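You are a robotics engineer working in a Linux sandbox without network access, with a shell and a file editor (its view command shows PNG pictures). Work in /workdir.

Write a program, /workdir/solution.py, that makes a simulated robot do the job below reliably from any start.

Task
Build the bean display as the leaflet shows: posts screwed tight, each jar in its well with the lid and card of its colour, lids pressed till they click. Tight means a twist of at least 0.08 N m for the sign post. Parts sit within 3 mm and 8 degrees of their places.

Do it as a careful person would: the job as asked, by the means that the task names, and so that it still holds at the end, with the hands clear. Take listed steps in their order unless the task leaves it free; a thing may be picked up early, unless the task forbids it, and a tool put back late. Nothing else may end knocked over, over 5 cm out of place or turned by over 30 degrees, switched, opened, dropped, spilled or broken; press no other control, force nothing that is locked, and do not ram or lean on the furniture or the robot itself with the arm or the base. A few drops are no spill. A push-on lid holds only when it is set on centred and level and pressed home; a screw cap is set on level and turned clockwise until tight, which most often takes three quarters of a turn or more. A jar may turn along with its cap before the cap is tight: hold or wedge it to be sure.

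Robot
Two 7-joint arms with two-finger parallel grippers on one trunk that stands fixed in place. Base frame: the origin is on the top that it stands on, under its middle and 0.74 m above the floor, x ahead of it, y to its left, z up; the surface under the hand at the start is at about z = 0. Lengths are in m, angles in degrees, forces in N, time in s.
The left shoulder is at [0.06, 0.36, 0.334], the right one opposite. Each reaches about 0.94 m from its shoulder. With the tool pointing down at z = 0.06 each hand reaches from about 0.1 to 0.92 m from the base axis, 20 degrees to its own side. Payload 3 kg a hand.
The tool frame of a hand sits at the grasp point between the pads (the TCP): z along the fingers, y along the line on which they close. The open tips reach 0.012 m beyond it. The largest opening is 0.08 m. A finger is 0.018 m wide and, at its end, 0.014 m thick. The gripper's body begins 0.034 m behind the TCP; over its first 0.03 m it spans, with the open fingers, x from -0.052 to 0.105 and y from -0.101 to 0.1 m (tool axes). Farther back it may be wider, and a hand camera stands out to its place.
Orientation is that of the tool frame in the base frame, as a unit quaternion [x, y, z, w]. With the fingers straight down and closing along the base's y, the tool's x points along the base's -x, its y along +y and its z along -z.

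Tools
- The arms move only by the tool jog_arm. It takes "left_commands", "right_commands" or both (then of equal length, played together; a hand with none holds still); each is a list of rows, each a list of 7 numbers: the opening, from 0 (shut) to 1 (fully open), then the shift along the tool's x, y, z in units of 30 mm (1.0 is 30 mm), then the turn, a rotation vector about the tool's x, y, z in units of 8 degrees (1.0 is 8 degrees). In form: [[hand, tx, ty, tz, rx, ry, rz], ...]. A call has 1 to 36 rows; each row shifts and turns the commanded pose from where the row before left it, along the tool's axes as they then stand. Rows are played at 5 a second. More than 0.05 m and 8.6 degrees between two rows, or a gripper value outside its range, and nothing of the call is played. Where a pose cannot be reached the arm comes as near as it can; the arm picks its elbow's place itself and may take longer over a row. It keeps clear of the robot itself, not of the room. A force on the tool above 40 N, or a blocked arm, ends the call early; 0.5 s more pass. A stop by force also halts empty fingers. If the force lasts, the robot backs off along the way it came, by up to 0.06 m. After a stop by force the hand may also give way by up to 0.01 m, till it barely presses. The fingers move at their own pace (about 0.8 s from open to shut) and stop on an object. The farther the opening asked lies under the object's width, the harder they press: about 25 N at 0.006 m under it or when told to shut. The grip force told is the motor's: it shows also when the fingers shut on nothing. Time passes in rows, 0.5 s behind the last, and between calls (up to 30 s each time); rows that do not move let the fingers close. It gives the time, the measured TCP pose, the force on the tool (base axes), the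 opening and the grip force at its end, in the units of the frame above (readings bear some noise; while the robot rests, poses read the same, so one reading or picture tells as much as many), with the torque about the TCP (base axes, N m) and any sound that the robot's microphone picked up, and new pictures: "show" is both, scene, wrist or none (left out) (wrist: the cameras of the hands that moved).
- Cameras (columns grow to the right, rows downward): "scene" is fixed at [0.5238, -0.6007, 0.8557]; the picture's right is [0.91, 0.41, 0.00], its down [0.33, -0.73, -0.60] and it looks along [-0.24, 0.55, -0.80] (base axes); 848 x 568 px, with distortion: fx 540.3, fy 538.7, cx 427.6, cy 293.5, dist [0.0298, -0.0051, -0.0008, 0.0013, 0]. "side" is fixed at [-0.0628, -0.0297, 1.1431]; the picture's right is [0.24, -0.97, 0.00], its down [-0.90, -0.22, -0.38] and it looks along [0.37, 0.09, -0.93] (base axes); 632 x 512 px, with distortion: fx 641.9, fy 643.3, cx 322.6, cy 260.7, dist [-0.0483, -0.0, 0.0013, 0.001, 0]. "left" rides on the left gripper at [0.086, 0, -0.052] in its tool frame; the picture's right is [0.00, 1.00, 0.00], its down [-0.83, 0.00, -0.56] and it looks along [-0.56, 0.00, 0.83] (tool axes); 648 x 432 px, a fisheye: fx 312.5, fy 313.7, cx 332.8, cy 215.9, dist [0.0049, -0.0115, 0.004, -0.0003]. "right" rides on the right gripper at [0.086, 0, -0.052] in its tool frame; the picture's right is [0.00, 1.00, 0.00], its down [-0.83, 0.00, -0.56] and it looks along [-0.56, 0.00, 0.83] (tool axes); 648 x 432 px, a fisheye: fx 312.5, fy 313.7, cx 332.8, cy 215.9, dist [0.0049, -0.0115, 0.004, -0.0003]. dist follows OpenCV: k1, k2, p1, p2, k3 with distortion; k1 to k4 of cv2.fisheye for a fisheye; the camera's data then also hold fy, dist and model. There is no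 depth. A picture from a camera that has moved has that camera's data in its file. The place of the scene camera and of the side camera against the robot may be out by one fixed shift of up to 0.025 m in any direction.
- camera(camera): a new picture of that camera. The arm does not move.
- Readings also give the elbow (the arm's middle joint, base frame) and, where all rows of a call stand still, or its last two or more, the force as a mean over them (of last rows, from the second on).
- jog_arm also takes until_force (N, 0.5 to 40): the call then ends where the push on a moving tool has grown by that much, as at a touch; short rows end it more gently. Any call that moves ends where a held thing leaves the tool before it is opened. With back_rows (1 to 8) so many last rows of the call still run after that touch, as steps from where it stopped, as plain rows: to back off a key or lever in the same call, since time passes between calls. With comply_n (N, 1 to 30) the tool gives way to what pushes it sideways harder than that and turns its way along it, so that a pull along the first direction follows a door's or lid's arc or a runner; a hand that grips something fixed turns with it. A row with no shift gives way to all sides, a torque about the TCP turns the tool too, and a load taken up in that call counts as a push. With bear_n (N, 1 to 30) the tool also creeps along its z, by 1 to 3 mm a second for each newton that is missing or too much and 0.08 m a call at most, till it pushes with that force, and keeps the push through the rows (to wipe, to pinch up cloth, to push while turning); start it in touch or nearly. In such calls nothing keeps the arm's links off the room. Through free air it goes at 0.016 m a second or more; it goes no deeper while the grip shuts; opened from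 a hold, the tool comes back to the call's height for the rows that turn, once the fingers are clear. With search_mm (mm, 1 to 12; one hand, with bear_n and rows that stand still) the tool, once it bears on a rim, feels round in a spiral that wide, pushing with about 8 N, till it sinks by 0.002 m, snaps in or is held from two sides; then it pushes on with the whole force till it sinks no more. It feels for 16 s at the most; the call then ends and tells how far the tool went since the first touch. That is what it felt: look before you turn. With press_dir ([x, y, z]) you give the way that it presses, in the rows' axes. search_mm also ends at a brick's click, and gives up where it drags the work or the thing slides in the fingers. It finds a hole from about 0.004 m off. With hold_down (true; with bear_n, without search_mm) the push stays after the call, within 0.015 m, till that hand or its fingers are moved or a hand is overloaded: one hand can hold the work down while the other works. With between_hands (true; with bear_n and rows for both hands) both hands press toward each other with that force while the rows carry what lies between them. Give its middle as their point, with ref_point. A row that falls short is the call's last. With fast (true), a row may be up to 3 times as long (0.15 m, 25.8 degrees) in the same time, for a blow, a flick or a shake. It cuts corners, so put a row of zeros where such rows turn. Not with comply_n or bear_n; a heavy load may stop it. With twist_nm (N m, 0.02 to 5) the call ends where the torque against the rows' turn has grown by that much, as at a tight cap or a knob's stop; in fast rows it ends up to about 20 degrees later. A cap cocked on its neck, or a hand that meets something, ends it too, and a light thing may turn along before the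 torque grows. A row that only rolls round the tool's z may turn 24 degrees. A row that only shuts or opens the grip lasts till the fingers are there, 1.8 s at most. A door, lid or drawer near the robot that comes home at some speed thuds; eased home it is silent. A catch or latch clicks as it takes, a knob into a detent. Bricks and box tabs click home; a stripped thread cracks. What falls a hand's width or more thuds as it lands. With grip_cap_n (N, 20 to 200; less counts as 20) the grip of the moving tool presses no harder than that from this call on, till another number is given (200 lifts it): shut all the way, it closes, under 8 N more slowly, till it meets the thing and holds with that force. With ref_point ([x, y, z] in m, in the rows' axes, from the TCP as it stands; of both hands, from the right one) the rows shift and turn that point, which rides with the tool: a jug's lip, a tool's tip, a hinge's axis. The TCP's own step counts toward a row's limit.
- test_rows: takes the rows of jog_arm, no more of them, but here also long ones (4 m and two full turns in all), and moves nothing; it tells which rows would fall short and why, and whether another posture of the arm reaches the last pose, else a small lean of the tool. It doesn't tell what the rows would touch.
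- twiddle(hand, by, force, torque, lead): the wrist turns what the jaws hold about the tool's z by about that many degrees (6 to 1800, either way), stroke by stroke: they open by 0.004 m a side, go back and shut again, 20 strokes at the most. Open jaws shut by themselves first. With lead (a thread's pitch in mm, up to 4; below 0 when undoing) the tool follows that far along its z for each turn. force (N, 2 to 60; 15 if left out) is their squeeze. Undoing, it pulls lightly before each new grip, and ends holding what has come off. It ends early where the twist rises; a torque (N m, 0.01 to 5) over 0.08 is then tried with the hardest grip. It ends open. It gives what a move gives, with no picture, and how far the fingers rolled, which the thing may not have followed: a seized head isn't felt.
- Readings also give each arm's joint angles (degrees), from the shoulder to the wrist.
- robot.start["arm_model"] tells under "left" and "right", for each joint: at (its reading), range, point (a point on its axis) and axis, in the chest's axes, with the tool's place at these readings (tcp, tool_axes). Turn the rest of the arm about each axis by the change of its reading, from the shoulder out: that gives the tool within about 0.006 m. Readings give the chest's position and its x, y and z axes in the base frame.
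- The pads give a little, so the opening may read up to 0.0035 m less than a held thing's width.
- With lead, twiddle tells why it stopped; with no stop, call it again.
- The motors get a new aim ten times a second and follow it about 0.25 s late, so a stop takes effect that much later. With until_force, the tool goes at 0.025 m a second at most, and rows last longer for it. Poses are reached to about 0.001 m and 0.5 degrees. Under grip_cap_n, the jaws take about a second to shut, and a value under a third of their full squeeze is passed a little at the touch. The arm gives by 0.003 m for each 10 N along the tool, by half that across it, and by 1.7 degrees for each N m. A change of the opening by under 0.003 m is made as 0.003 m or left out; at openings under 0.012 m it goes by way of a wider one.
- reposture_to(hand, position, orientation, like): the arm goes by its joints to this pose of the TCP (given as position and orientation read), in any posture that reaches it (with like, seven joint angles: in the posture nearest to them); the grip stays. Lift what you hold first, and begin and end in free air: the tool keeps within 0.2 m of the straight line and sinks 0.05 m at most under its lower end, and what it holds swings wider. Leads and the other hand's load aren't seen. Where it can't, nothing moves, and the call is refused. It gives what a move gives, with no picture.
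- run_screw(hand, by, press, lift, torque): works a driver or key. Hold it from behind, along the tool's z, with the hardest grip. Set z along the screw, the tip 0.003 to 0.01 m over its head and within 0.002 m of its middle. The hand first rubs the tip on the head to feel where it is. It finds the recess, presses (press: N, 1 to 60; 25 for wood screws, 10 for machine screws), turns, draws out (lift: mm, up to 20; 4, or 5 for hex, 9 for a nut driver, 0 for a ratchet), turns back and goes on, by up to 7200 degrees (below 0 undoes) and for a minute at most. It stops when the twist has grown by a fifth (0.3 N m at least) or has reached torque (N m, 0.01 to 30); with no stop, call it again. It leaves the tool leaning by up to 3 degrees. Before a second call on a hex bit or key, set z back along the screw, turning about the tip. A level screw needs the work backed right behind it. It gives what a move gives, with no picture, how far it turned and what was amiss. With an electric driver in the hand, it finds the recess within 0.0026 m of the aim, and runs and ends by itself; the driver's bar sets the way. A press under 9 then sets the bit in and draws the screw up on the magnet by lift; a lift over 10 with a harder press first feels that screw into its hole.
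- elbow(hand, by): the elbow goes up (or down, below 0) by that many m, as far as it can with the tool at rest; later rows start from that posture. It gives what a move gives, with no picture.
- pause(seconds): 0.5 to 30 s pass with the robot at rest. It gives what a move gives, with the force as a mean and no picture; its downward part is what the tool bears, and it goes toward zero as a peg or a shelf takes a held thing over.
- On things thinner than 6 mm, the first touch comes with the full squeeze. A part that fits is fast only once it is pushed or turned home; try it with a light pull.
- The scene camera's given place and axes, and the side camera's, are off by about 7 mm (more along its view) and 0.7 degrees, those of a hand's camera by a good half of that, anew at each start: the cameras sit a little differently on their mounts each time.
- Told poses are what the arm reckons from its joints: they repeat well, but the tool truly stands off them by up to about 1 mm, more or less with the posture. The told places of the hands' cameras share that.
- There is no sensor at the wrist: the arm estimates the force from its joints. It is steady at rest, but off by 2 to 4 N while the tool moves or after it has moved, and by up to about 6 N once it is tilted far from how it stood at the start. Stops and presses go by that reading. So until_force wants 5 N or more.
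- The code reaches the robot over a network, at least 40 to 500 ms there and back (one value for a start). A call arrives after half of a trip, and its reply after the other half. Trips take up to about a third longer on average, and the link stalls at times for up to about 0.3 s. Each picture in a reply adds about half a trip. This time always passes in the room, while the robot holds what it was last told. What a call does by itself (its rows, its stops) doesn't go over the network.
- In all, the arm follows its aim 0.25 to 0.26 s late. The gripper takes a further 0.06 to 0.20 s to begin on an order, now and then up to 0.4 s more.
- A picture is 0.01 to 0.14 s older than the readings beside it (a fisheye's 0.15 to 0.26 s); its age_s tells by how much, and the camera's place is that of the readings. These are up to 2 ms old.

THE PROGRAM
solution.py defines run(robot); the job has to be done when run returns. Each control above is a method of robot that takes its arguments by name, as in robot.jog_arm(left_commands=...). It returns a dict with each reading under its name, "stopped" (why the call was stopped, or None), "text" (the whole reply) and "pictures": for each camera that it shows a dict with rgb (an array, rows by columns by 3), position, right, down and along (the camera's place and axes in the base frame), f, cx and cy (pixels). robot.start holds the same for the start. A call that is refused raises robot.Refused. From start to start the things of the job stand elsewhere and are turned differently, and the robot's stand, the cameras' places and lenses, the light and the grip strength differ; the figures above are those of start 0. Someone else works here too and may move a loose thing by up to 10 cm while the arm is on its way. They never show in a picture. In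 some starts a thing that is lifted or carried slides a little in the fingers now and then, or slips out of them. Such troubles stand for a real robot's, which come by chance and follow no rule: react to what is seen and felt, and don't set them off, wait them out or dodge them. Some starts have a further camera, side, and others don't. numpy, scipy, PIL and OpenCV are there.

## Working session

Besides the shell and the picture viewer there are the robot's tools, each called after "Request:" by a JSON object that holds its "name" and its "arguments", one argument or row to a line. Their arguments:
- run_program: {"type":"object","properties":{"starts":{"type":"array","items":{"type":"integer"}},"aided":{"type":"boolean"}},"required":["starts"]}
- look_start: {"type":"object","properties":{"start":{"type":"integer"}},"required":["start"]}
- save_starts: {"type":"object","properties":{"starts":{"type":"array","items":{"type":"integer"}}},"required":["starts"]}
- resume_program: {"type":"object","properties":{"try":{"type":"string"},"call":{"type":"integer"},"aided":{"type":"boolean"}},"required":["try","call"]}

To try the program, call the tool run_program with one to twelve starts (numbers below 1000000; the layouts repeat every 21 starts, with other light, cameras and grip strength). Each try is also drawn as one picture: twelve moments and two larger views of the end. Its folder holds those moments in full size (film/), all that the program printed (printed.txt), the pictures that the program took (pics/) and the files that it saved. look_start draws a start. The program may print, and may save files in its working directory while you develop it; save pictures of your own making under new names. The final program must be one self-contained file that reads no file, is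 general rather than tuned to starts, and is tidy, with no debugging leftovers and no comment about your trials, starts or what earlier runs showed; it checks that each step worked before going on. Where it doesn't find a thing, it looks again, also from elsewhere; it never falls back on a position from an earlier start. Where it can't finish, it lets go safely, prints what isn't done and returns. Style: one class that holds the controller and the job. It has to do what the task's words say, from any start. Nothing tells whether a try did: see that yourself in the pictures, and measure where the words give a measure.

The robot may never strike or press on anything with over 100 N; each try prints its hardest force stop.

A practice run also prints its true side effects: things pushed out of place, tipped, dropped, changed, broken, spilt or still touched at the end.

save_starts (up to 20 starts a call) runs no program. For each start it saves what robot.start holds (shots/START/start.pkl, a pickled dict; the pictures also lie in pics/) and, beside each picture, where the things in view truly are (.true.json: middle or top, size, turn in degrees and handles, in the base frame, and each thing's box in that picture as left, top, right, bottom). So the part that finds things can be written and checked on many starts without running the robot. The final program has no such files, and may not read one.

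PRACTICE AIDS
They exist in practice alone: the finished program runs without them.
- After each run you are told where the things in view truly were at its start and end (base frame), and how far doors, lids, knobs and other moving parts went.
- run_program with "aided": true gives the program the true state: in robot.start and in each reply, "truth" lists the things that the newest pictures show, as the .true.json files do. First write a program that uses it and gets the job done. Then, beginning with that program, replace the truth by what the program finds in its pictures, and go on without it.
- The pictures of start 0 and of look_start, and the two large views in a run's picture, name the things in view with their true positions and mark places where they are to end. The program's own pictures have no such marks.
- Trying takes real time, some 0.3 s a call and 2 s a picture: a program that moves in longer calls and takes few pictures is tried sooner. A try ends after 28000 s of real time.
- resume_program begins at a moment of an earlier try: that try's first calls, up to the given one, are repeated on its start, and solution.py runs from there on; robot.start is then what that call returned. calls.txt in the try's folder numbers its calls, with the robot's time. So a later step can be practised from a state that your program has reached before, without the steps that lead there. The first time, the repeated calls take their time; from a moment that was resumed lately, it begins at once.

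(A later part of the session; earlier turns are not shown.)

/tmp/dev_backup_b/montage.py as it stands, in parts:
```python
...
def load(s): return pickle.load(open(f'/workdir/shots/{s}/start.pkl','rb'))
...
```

```bash
cd /workdir/dev && cat p7_job.py p9_run.py e_head.py e_lib.py e_all.py res.sh plantest.py fake.py off.py show.py slides.py
```

```text
    # ------------------------------------------------------------------------------------- the job

    def lay_out(self):
        """The sites of all the parts, in the leaflet's order."""
        def site(kind, colour, host, x, y, z):
            return altered(part(kind, self.base.p + self.base.R @ [x, y, z], self.base.R, colour),
                           host=host, thing=None, tight=False)

        stations, ends, floor = list(zip(self.order, STATIONS)), (HOLE_Y, -HOLE_Y), BASE_TOP - WELL_DEPTH
        posts = [site("post", None, self.base, HOLE_X, y, BASE_TOP) for y in ends]
        jars = [site("jar", colour, self.base, WELL_X, y, floor) for colour, y in stations]
        lids = [site("lid", jar.colour, jar, WELL_X, y, floor + JAR_HEIGHT - LID_DEPTH)
                for jar, y in zip(jars, STATIONS)]
        cards = [site("card", colour, self.base, SLOT_X, y, BASE_TOP - SLOT_DEPTH) for colour, y in stations]
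        finials = [site("finial", None, post, HOLE_X, y, BASE_TOP + WOOD + PIN - FINIAL_DEPTH)
                   for post, y in zip(posts, ends)]
        self.sites = [*posts, *jars, *lids, *cards, site("sign", None, self.base, HOLE_X, 0, BASE_TOP + WOOD), *finials]

    def open_sites(self, kind):
        return [site for site in self.sites if site.kind == kind and site.thing is None]

    def parts_for(self, site):
        """The parts that may go to a site: of its colour, not yet built in, and with no other in the way."""
        return [thing for thing in self.all_of(site.kind) if thing.colour == site.colour
                and not any(other.thing is thing for other in self.sites)
                and all(other is thing and not thing.parked for other in self.standing_on(site))]

    def built_before(self, kind, shift):
        """The solids that the display will have when a kind's turn comes, if the base is shifted so."""
        built = [self.base, *(site for site in self.sites if site.kind in STEPS[:STEPS.index(kind)])]
        return [piece for site in built for piece in bulk_of(altered(site, p=site.p + shift))]

    def clear_ahead(self, shift):
        """Moves parts that the growing display would hem in to open table."""
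        for kind in ("lid", "sign", "finial"):
            gone = [thing for thing in self.things if thing.kind in STEPS[:STEPS.index(kind)]]
            for thing in self.all_of(kind):
                later = self.solids(gone + [thing]) + self.built_before(kind, shift)
                site = next(site for site in self.sites if (site.kind, site.colour) == (kind, thing.colour))
                if not any(self.easiest_stance(thing, grips, later)
                           for grips in (grips_for(kind)[:3], grips_for(kind)[3:])):
                    for trusting in (False, True):
                        plan = self.relay(thing, altered(site, p=site.p + shift), self.solids([thing]), later)
                        if plan is None or self.carry_out(thing, plan, trusting):
                            break

    def slides(self, host, point):
        """The shifts of the rack or the base that take a point away from the robot, the roomiest first."""
        shifts, balls = SHIFT * spin(UP, [0, 30, -30, 55, -55]) @ off_robot(point), balls_of(host.kind)
        others = self.bulks([thing for thing in self.things if root(thing) is host])
        room = gap_to(others, (host.p + shifts)[:, None] + balls[:, :3] @ host.R.T, balls[:, 3])
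        return shifts[np.argsort(-np.minimum(room, 0.008), kind="stable")]

    def drag(self, hand, host, shift):
        """Slides the rack or the base, which the fingers have hold of."""
        start = self.pose(hand)[0]
        self.move(hand, self.aim[hand][0] + shift, step=0.004, until_force=14)
        self.displace(host, host.p + (self.pose(hand)[0] - start) * [1, 1, 0], host.R)

    def slot_in_reach(self, slot, shift):
        """Whether a card could be put in its slot, with some room to spare, if the base were shifted so."""
        shift = shift - 0.003 * off_robot(slot.p)
        solids = self.solids(self.things) + self.built_before("card", shift)
        return any(self.putting_stances(hand, altered(slot, p=slot.p + shift), grips, solids)
                   for grips in (grips_for("card")[:8], grips_for("card")[8:]) for hand in HANDS)

    def slide_base(self, jar, shift):
        """Slides the empty base, with the fingers in a jar's well."""
        stances = [stance for hand in HANDS for stance in self.stances(
            hand, altered(jar, kind="well"), grips_for("well")[:1], 0, self.solids([self.base]))]
        for stance in sorted(stances, key=lambda stance: stance.cost):
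            if self.travel(stance.hand, stance.above):
                self.set_opening(stance.hand, HANDLING["well"].width)
                if self.track_base(self.look(stance.hand)) and self.descend(altered(jar, kind="well"), stance):
                    self.drag(stance.hand, self.base, shift)
                    self.rise(stance.hand, "well")
                return self.refind_base()

    def make_room(self):
        """Slides the base off where the robot itself keeps the hands from a slot, and clears its surroundings."""
        still = np.zeros(3)
        for jar, slot in zip(self.open_sites("jar"), self.open_sites("card")):
            shifts = [still, *self.slides(self.base, slot.p)]
            shift = next((shift for shift in shifts if self.slot_in_reach(slot, shift)), still)
            if shift is not still:
                self.clear_ahead(shift)
                self.slide_base(jar, shift)
        self.clear_ahead(still)

    def slide_rack(self):
        """Where the robot itself keeps the hands from a card, slides the rack off by another card."""
        pairs = [(card, site) for site in self.open_sites("card") for card in self.parts_for(site)]
        stuck = [card for card, site in pairs if not (
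            self.plan(card, site, self.solids([card])) or self.relay(card, site, *2 * [self.solids([card])]))]
        handles = [(card, self.easiest_stance(card, grips_for("card"), self.solids([card])))
                   for card, _ in pairs if stuck and card.host is stuck[0].host]
        for card, stance in sorted((pair for pair in handles if pair[1]), key=lambda pair: pair[1].cost):
            if self.reach(card, stance, False):
                hand, opening = stance.hand, self.opening[stance.hand]
                self.set_opening(hand, 0, rows=2)
                self.drag(hand, card.host, self.slides(card.host, stuck[0].p)[0])
                self.set_opening(hand, opening, rows=2)
                self.rise(hand, "card")
                return

    def choose(self, sites):
        """The part to move next and its plan. One that needs a relay goes first, while seats are free."""
        direct = []
        for site in sites:
            pairs = [(thing, self.plan(thing, site, self.solids([thing]))) for thing in self.parts_for(site)]
            direct += [pair for pair in pairs if pair[1]]
            for thing, _ in pairs if not any(plan for _, plan in pairs) else ():
                plan = self.relay(thing, site, self.solids([thing]), self.solids([thing]))
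                if plan:
                    return thing, plan

        def cost(pair):
            thing, plan = pair
            served = {id(other.site) for rival, other in direct if rival is not thing} - {id(plan.site)}
            return plan.cost - 20 * len(served) - 50 * (root(thing) is self.base)

        return min(direct, key=cost, default=None)

    def carry_out(self, thing, plan, trusting):
        """Takes a thing to the plan's site; where that fails, puts it back or finds out where it now is."""
        hand = plan.hand
        if self.take(thing, plan, trusting) and self.put(hand, plan.site, plan.put):
            return True
        if self.held[hand] is not None and self.holds(hand, thing.kind) and self.put(hand, thing.origin, plan):
            return False
        if self.held[hand] is not None:
            if self.holds(hand, thing.kind):
                raise RuntimeError(f"a {thing.kind} could be neither seated nor put back")
            self.in_hands()
            self.held[hand] = None
        if not self.relocate(thing):
            raise RuntimeError(f"a {thing.kind} was lost")
        return False

    def finish(self, thing, site, hand):
        """Checks a part that was just let go on its site, and screws or presses it home; whether it is."""
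        view = self.look(hand)
        if not self.track_base(view):
            self.refind_base()
        if not self.sits(thing, view):
            if not self.relocate(thing):
                raise RuntimeError(f"a {thing.kind} was lost")
            if np.linalg.norm(thing.p - site.p) > 0.005:
                return False
        for _ in range(2 * (site.kind == "post")):
            stance = not site.tight and self.easiest_stance(thing, grips_for("post")[:1], self.solids([thing]))
            if stance and self.reach(thing, stance, True):
                site.tight = self.screw(stance.hand)
                self.rise(stance.hand, "post")
                self.track_base(self.look(stance.hand))
        if site.kind == "post" and not site.tight:
            raise RuntimeError("a post could not be screwed tight")
        if site.kind == "card":
            return self.travel(hand, self.last_stance.above) and self.press_home(hand, thing)
        return True

    def do_step(self, kind):
        """Builds in all the parts of one kind."""
        failed = None
        for _ in range(14):
            sites = self.open_sites(kind)
            choice = sites and self.choose(sites)
            if not choice:
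                break
            thing, plan = choice
            if not self.carry_out(thing, plan, thing is failed):
                failed = thing
            elif any(plan.site is site for site in sites) and self.finish(thing, plan.site, plan.hand):
                plan.site.thing = thing
        if self.open_sites(kind):
            raise RuntimeError(f"no way was found to seat each {kind}")

    def assemble(self):
        for kind in STEPS:
            if kind == "card":
                self.slide_rack()
            self.do_step(kind)

    def withdraw(self):
        """Sets down what a hand still holds, and takes both hands away from the work."""
        for hand, thing in self.held.items():
            if thing is not None:
                self.move(hand, self.aim[hand][0] * [1, 1, 0], step=0.01, until_force=7)
                self.let_go(hand)
        for hand in HANDS:
            self.give_way(hand, self.joints(self.mate(hand)))

    def build(self):
        try:
            self.survey()
            self.lay_out()
            self.make_room()
            self.assemble()
            print("The display is built.")
        except (RuntimeError, self.robot.Refused) as trouble:
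            undone = [f"{site.colour or 'a'} {site.kind}" for site in self.sites if site.thing is None]
            print(f"Stopped, as {trouble}. Not built in: {', '.join(undone) or 'all parts'}.")
        self.withdraw()


def run(robot):
    BeanDisplay(robot).build()


import pickle, sys, traceback, time, base64, zlib
np.set_printoptions(precision=2,suppress=True,linewidth=200)
def mm(v): return (np.array(v)*1000).round(1)
def nm(t): return f"{t.colour or ''} {t.kind}".strip()
def rd(b,h,tag=''): print(f'  [{b.n}]',tag,'tcp',mm(b.pose(h)[0]),'F',b.push(h),'w',b.width(h),'grip',b.readings[h+'_grasp_force'])
class Logged(BeanDisplay):
    def __init__(s,robot):
        super().__init__(robot);s.shots=[];s.n=0;s.cks=0
    def call(s,control,**a):
        try: r=super().call(control,**a)
        except s.robot.Refused as e:
            print(f'   [{s.n}] REFUSED {control}',e,a.get('hand'),np.array(a.get('like',[])),np.array(a.get('position',[])),'from',s.joints('left'),s.joints('right'));raise
        s.n+=1
        if r.get('stopped'):
            h=a.get('hand') or ('left' if 'left_commands' in a else 'right')
            print(f'   [{s.n}] {control}',h,r['stopped'].split(';')[0].replace('the force on the tool changed by as much as was asked','FORCE'),mm(s.pose(h)[0]),s.push(h))
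        if r.get('heard'): print(f'   [{s.n}] heard',r['heard'])
        if 'search_mm' in a or control=='twiddle': print('      ',{k:v for k,v in r.items() if not k.startswith(('left','right','chest','pictures','text','arm_model','truth','stopped'))})
        return r
    def jog(s,hand,rows,**o):
        p,R=s.aim[hand]
        for shift,turn in rows: p,R=p+R@shift,R@turn_matrix(turn)
        r=super().jog(hand,rows,**o);q,S=s.pose(hand)
        if not r['stopped'] and 'bear_n' not in o and sys._getframe(1).f_code.co_name!='bear' and (np.linalg.norm(q-p)>.003 or np.linalg.norm(turn_vector(S@R.T))>1.5):
            print(f'   [{s.n}] SHORT',hand,'by',mm(q-p),turn_vector(S@R.T),'at',mm(q),'q',s.joints(hand),'|',[l for l in r['text'].split('\n') if not l.startswith(('left_','right_','chest','clock')) and 'joints allow' not in l])
        return r
    def look(s,hand):
        v=super().look(hand);r=s.readings
        pic={**r['pictures'][hand],'rgb':cv2.imencode('.png',r['pictures'][hand]['rgb'])[1]}
        s.in_hands()
        s.shots.append(dict(tag=str(s.n),cam=hand,pic=pic,read={k:x for k,x in r.items() if k not in('pictures','truth','arm_model')},truth=r.get('truth'),things=pickle.dumps(s.things),held={h:(None if t is None else [i for i,u in enumerate(s.things) if u is t][0]) for h,t in s.held.items()}))
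        return v
    def sight(s,views,thing,freedom,error,*a,**k):
        t=super().sight(views,thing,freedom,error,*a,**k)
        print(f'      #{len(s.shots)-1} {sys._getframe(1).f_code.co_name} {nm(thing)} m{t.match:.2f} c{t.cover:.2f} d{mm(t.p-thing.p)} r{turn_vector(t.R@thing.R.T)}')
        return t
    def carry_out(s,thing,plan,*a):
        ckpt(s)
        print(f'== {nm(thing)} {mm(thing.p)} -> {mm(plan.site.p)} {plan.hand} pitch {-np.degrees(np.arcsin(-plan.grip.R[0,2])):.0f} grip {mm(-plan.grip.R.T@plan.grip.p)} cost {plan.cost:.1f} t={s.readings["clock"]:.0f} cpu={time.process_time():.0f}')
        r=super().carry_out(thing,plan,*a)
        if not r: print('   CARRY_OUT FAILED')
        return r
    def lower(s,hand,site,p,R):
        r=super().lower(hand,site,p,R);print(f'   [{s.n}] lower',r,'off',mm(s.pose(hand)[0]-p),'F',s.push(hand),'w',s.width(hand));return r
    def bear(s,hand,force,**o):
        p=s.pose(hand)[0];r=super().bear(hand,force,**o);print(f'   [{s.n}] bear',force,o,'sank',mm(r-p[2]),'went',mm(s.pose(hand)[0]-p),'F',s.push(hand));return r
    def press_home(s,hand,card):
        r=super().press_home(hand,card);print('   press_home',r,'top',mm(card.p[2]+.046));return r
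    def sits(s,*a):
        r=super().sits(*a)
        if not r: print('   SITS FALSE')
        return r
    def relocate(s,thing):
        p=thing.p;r=super().relocate(thing);print('   RELOCATE',nm(thing),r,mm(thing.p-p));return r
    def drag(s,hand,host,point):
        p=host.p;super().drag(hand,host,point);print(f'   [{s.n}] DRAG',host.kind,mm(host.p-p),s.push(hand))
    def refind_base(s):
        p,h=s.base.p,heading(s.base.R);super().refind_base();print('   REFIND BASE',mm(s.base.p-p),heading(s.base.R)-h)
    def travel(s,hand,goal):
        r=super().travel(hand,goal)
        if not r: print('   TRAVEL FAILED',hand,goal,'from',s.joints(hand))
        return r
    def state(s): return dict(things=s.things,mount=s.mount,grey=s.grey,order=s.order)
    def dump(s): pickle.dump(dict(shots=s.shots,**s.state()),open('data.pkl','wb'))
def ckpt(b,name=None):
    d={k:v for k,v in b.__dict__.items() if k not in('robot','shots','readings')}
    d['readings']={k:v for k,v in b.readings.items() if k not in('pictures','truth','arm_model')}
    pickle.dump((b.n,d),open(f'ck_{name or b.n}.pkl','wb'));print('-- ckpt',name or b.n,end=' ')
def restore(robot,blob):
    n,d=pickle.loads(zlib.decompress(base64.b64decode(blob)))
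    b=Logged.__new__(Logged);b.balked={h:[] for h in HANDS};b.__dict__.update(d);b.robot=robot;b.shots=[];b.n=n;return b
def guarded(robot,f):
    out=sys.stdout;sys.stdout=open('log.txt','w',buffering=1);t0=time.process_time()
    b=restore(robot,STATE) if 'STATE' in globals() else Logged(robot)
    try: f(b)
    except Exception:
        traceback.print_exc(file=sys.stdout);print(traceback.format_exc().strip().split('\n')[-1],file=out)
    b.dump();sys.stdout=out;print(len(b.shots),'pics;',b.n,'calls; cpu',round(time.process_time()-t0),'clock',b.readings['clock'])

def run(robot):
    def f(b):
        try:
            if not b.surveyed:
                b.survey();ckpt(b,'survey');print(b.order,[(mm(m[:3]),m[3:]) for m in b.mount.values()])
                for t in b.things: print(nm(t),mm(t.p),round(heading(t.R),1),round(t.match,2),round(t.cover,1))
            if not b.sites: b.lay_out()
            if b.open_sites('post'): b.make_room()
            b.assemble()
            ckpt(b,'end');print('DONE')
        finally:
            b.withdraw()
    guarded(robot,f)
#!/bin/bash
# res.sh run ckptname exp.py : builds solution.py with the checkpoint embedded
cd /workdir; dev/build.sh $3
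python3 - <<P
import base64,zlib,pickle
raw=open('runs/$1/ck_$2.pkl','rb').read()
open('solution.py','a').write('\nSTATE=%r\n'%base64.b64encode(zlib.compress(raw)).decode())
print('resume at call',pickle.loads(raw)[0])
P
from fake import *
for st in sys.argv[1:]:
    if "_" in st: b=state(st,"survey");b.sites=[]
    else: b,T=world(int(st))
    t0=time.time();out=[];b.lay_out()
    def carry_out(t,pl,tr):
        final=any(pl.site is s for s in b.sites)
        if not final or pl.cost>11 or t.kind=='post' and pitch_of(pl.grip): out.append(f"{t.kind[:2]}:{pl.hand[0]}{-pitch_of(pl.grip)} c{pl.cost:.0f}"+('' if final else f' RELAY{(t.p*1000).round()[:2]}->{(pl.site.p*1000).round()[:2]}'))
        t.p,t.R,t.host,t.parked=pl.site.p,pl.site.R,pl.site.host,not final;return True
    P={h:b.pose(h) for h in HANDS}
    def move(h,p,R=None,**k): P[h]=b.aim[h]=(p,P[h][1])
    def drag(h,host,point):
        p=host.p;pose=b.pose;b.pose=lambda h:P[h];b.aim[h]=P[h];BeanDisplay.drag(b,h,host,point);b.pose=pose;out.append(f'SLIDE {host.kind} {((host.p-p)*1000).round()[:2]}')
    b.carry_out=carry_out;b.move=move;b.drag=drag
    for n in 'finish reach travel set_opening track_base look descend rise refind_base'.split(): setattr(b,n,lambda *a,**k:True)
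    b.make_room();out.append(f'({time.time()-t0:.0f}s)')
    for k in STEPS:
        if k=='card': b.slide_rack()
        try: b.do_step(k)
        except RuntimeError as e: out.append('FAIL '+k+str([(t.p*1000).round()[:2] for t in b.all_of(k) if root(t) is not b.base]))
    print(st,b.base.p[:2],round(time.time()-t0),'s',' | '.join(out),flush=True)
from off import *
class Fake:
    class Refused(Exception): pass
    def __init__(s,st):
        s.start=pickle.load(open(f'/workdir/shots/{st}/start.pkl','rb'))
def world(st):
    b=BeanDisplay(Fake(st));T=truths(st)
    sg=[t for t in T if t[0]=='sign'][0][2]
    b.base=part('base',[0.255 if sg[0]>.34 else .205,0.03-0.05*round((0.03-sg[1])/.05),0]);b.things=[b.base]
    lids=list(COLOURS)
    for k,c,p,yaw in T:
        if k=='post':
            d=spin(UP,yaw)@EX
            b.things+=[part('post',np.r_[p[:2],.018]),part('post',np.r_[p[:2],.018]+.06*d)]
        elif k=='lid': b.things.append(part(k,p*[1,1,0],colour=lids.pop()))
        elif k=='card': b.things.append(part(k,np.r_[p[:2],.005],spin(UP,yaw+90),c))
        elif k=='sign': b.things.append(part(k,p*[1,1,0],spin(UP,yaw+90)))
        else: b.things.append(part(k,p*[1,1,0],colour=c))
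    posts, cards = b.all_of("post"), b.all_of("card")
    b.things += [part("holder", *midway(posts, posts[0].p - posts[1].p)),part("rack", *midway(cards, sum(card.R[:, 1] for card in cards))),part('leaflet',[b.base.p[0]+.245,b.base.p[1],0])]
    for t in posts: t.host=b.all_of('holder')[0]
    for t in cards: t.host=b.all_of('rack')[0]
    b.surveyed=True;b.order=list(COLOURS)
    return b,T
def steps(b):
    for t,y in zip(b.all_of('post'),(HOLE_Y,-HOLE_Y)): yield t,b.site('post',None,HOLE_X,y,BASE_TOP)
    for k,x,z in (('jar',WELL_X,BASE_TOP-WELL_DEPTH),('lid',WELL_X,BASE_TOP-WELL_DEPTH+JAR_HEIGHT-LID_DEPTH),('card',SLOT_X,BASE_TOP-SLOT_DEPTH)):
        for c,y in zip(b.order,STATIONS): yield [t for t in b.all_of(k) if t.colour==c][0],b.site(k,c,x,y,z)
    yield b.all_of('sign')[0],b.site('sign',None,HOLE_X,0,BASE_TOP+WOOD)
    for t,y in zip(b.all_of('finial'),(HOLE_Y,-HOLE_Y)): yield t,b.site('finial',None,HOLE_X,y,BASE_TOP+WOOD+PIN-FINIAL_DEPTH)
def pitch_of(g): return round(np.degrees(np.arcsin(-g.R[0,2])))

def state(run,name):
    n,d=pickle.load(open(f'/workdir/runs/{run}/ck_{name}.pkl','rb'))
    b=BeanDisplay.__new__(BeanDisplay);b.__dict__.update(d);b.random=np.random.default_rng(0);return b
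def one(b,k,c): return [t for t in b.all_of(k) if t.colour==c][0]
import sys;sys.path.insert(0,'/workdir/dev')
from main import *
import pickle,glob,time
from truth import truth
from mont import mont
np.set_printoptions(precision=2,suppress=True,linewidth=200)
def mkview(s,mount=np.zeros(6),grey=None):
    pic=s['pic'];h=s['cam'];rd=s['read']
    rgb=pic['rgb'].astype(np.float32)
    if grey is None:
        c=rgb[20:280:4,80:570:4].reshape(-1,3)+1;grey=np.median(c/c[:,1:2],0)
    R=Rotation.from_matrix(np.array([pic['right'],pic['down'],pic['along']]).T).as_matrix()
    tp,tR=np.array(rd[h+'_position']),Rotation.from_quat(rd[h+'_orientation']).as_matrix()
    return Record(hand=h,rgb=(rgb/grey).astype(np.float32),p=pic['position']+R@mount[:3],R=R@turn_matrix(mount[3:]),told_p=pic['position'],told_R=R,lens=np.r_[pic['dist'][::-1],1],focal=np.array([pic['f'],pic['fy']]),centre=np.array([pic['cx'],pic['cy']]),maps={},solids=placed(hand_solids(rd[h+'_width']),tp,tR)+FEET+MAST,grey=grey)
def draw(v,things,solids=[],scale=2,reach=2):
    im=cv2.resize(np.clip(v.rgb,0,255).astype(np.uint8),None,fx=scale,fy=scale,interpolation=cv2.INTER_CUBIC)
    for t in things:
        rows,n=showing(v,t,solids)
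        if len(rows)<2: continue
        off,sure,_=find_edges(v,t,rows,reach)
        uv=project(v,OUTLINES[t.kind].point[rows]@t.R.T+t.p)
        for u,o,s in zip(uv,off,sure):
            cv2.circle(im,tuple((((u+.5)*scale-.5)*16).astype(int)),16,(0,255,255) if s>.4 and abs(o)<1.5 else (255,0,255),-1,cv2.LINE_AA,4)
    return im
def rec(kind,p,yaw=0,colour=None): return part(kind,p,spin(UP,yaw),colour)

def load(f):
    S=pickle.load(open(f,'rb'));V=[];greys={}
    for s in S:
        v=mkview(s,grey=greys.get(s['cam']));greys[s['cam']]=v.grey;v.tag=s['tag'];v.truth=s['truth'];V.append(v)
    return V
def calib(V,verbose=False):
    first=[v for v in V if v.tag in('first','survey 2')][0] if V[0].tag!='first' else V[0]
    base=find_bar([first],'base','wood',BASE_HALF,BASE_TOP);out=[]
    for h in HANDS:
        W=[v for v in V if v.hand==h]
        if not W: continue
        G=[fit([v],base,free(.02,.02,.02,2,2,3),(14,8,4,2.5,2),[]) for v in W]
        use=[(v,g) for v,g in zip(W,G) if g.match>.7 and g.cover>.6]
        m,p,R=solve_mount(*zip(*use))
        for v in W: mounted(v,m)
        res=np.array([fit([v],Record(**{**vars(base),'p':p,'R':R}),free(.003,.003,.003,0,0,1),(3,2),[]).p-p for v,g in use])
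        if verbose: print(h,len(use),m[:3]*1000,m[3:],'base',p*1000,heading(R).round(2),'res',res.std(0)*1000)
        out.append((p,R))
    base.p,base.R=np.mean([o[0] for o in out],0),out[0][1]
    return base
FILES=[f for f in sorted(glob.glob('/workdir/runs/00[78]_*/shots.pkl')) if int(f.split('start')[1].split('/')[0]) not in(2,6,7)]
NAMES={'house':'red','highland':'green','filter':'blue','valley':'yellow'}
def truths(st):
    out=[]
    for t in truth(st):
        k=t['name'].split()[-1];out.append((k,NAMES.get(t['name'].split()[0]),np.array(t['centre']),t['yaw']))
    return out
def startof(f): return int(f.split('start')[1].split('/')[0])
def crop(v,t,solids=[],size=None,px=230,z=.03):
    c=project(v,t.p+z*UP);d=np.linalg.norm(v.p-t.p);r=(size or .05)*312/d
    sc=px/(2*r);M=np.array([[sc,0,px/2-c[0]*sc],[0,sc,px/2-c[1]*sc]])
    im=cv2.warpAffine(np.clip(v.rgb*1.3,0,255).astype(np.uint8),M,(px,px),flags=cv2.INTER_CUBIC)
    rows,n=showing(v,t,solids)
    if len(rows)>1:
        off,sure,_=find_edges(v,t,rows,2.5);uv=project(v,OUTLINES[t.kind].point[rows]@t.R.T+t.p)
        for u,o,s in zip(uv,off,sure):
            cv2.circle(im,tuple(((M@np.r_[u,1])*16).astype(int)),14,(0,255,255) if s>.4 and abs(o)<1.5 else (255,0,255),-1,cv2.LINE_AA,4)
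    return im
def sheet(ims,cols=8,out='/workdir/dev/out/a.png'):
    while len(ims)%cols: ims.append(np.zeros_like(ims[0]))
    cv2.imwrite(out,np.vstack([np.hstack(ims[i:i+cols]) for i in range(0,len(ims),cols)])[...,::-1])
def data(run):
    D=pickle.load(open(f'/workdir/runs/{run}/data.pkl','rb'));V=[]
    for s in D['shots']:
        s['pic']['rgb']=cv2.imdecode(s['pic']['rgb'],1)
        v=mkview(s,D['mount'][s['cam']],D['grey'][s['cam']]);v.tag=s['tag'];v.truth=s['truth'];v.read=s['read'];v.things=pickle.loads(s['things']);v.held={h:None if i is None else v.things[i] for h,i in s['held'].items()};V.append(v)
    return D,V
from off import *
# show.py run idx... : raw views with outline overlay of things near the hand
D,V=data(sys.argv[1]);ims=[]
for i in sys.argv[2:]:
    raw=i.endswith('r');v=V[int(i.rstrip('r'))]
    b=BeanDisplay.__new__(BeanDisplay);b.things=v.things;b.held={h:None for h in HANDS}
    im=cv2.resize(np.clip(v.rgb*1.15,0,255).astype(np.uint8),None,fx=1.25,fy=1.25,interpolation=cv2.INTER_CUBIC)
    for t in [] if raw else v.things:
        if t.kind in OUTLINES and np.linalg.norm(t.p-v.p)<.35:
            rows,n=showing(v,t,b.bulks([t]))
            if len(rows)>5:
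                off,sure,_=find_edges(v,t,rows,2.5)
                for u,o,s in zip(project(v,OUTLINES[t.kind].point[rows]@t.R.T+t.p),off,sure):
                    cv2.circle(im,tuple((((u+.5)*1.25-.5)*16).astype(int)),10,(0,255,255) if s>.4 and abs(o)<1.5 else (255,0,255),-1,cv2.LINE_AA,4)
    cv2.putText(im,f'{i} call {v.tag} {v.hand}',(5,20),0,.6,(255,255,0),1);ims.append(im)
sheet(ims,min(2,len(ims)))
from off import *
# true in-hand pose vs. the believed grip for every picture with a load
MID={'post':.072,'jar':.031,'lid':.0075,'card':.023,'sign':.0225,'finial':.013}
for run in sys.argv[1:]:
    D=pickle.load(open(f'/workdir/runs/{run}/data.pkl','rb'));out=[];last=None
    for i,s in enumerate(D['shots']):
        k=s['held'].get(s['cam'])
        if k is None or not s['truth']: last=None;continue
        t=pickle.loads(s['things'])[k];c=t.p+t.R[:,2]*MID[t.kind]
        T=[u for u in s['truth'] if u['name'].split()[-1]==t.kind]
        if not T: continue
        u=min(T,key=lambda u:np.linalg.norm(u['centre']-c));d=u['centre']-c
        if np.linalg.norm(d)<.05 and (np.linalg.norm(d)>.0025 or u['tilt']>1): out.append(f'{i}{"" if last==k else "*"}:{t.kind}{(d*1000).round().astype(int)}t{u["tilt"]}')
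        last=k
    print(run,' '.join(out[:14]))
```

```bash
cd /workdir && cp -r dev dev_027 && ls runs | tr '\n' ' ' && grep -n "doubt\|reaches(" dev/p*.py && python3 - <<'E'
import pickle,numpy as np
s=pickle.load(open('/workdir/shots/0/start.pkl','rb'))
print(s['arm_model']['left']['range'])
E
```

```text
003_start0 004_start0 004_start13 004_start18 005_start0 006_start0 007_start0 007_start15 008_start1 008_start10 008_start2 008_start3 008_start4 008_start5 008_start6 008_start7 008_start8 008_start9 009_start11 009_start2 010_start13 011_start13 012_start13 013_start13 014_start13 015_start13 016_start20 017_start20 018_start20 019_start20 020_start20 021_start20 022_start20 023_start7 024_start7 025_start14 025_start21 025_start22 025_start23 026_start3 027_start24 027_start25 027_start26 027_start27 027_start28 027_start29 027_start30 027_start32 027_start36 027_start38 027_start39 027_start41 dev/p2_vision.py:222:    was found, its cover how many whole outlines were in sight, and its doubt the spread left.
dev/p2_vision.py:242:        thing.doubt = np.sqrt(np.diag(freedom.T @ np.linalg.solve(normal, freedom)))
dev/p2_vision.py:250:def reaches(view, p, error):
dev/p2_vision.py:330:        thing = fit([view], part(kind, p, R, colour), sliding(kind, 0.015), reaches(view, p, 0.014), solids)
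dev/p4_look.py:58:                   reaches(view, self.base.p, 0.003), solids)
dev/p6_handle.py:8:        return fit(views, thing, freedom, reaches(views[0], thing.p, error), solids)
[[-164.0, 164.0], [-99.0, 99.0], [-164.0, 164.0], [6.0, 174.0], [-164.0, 164.0], [-33.0, 179.0], [-209.0, 119.0]]
```

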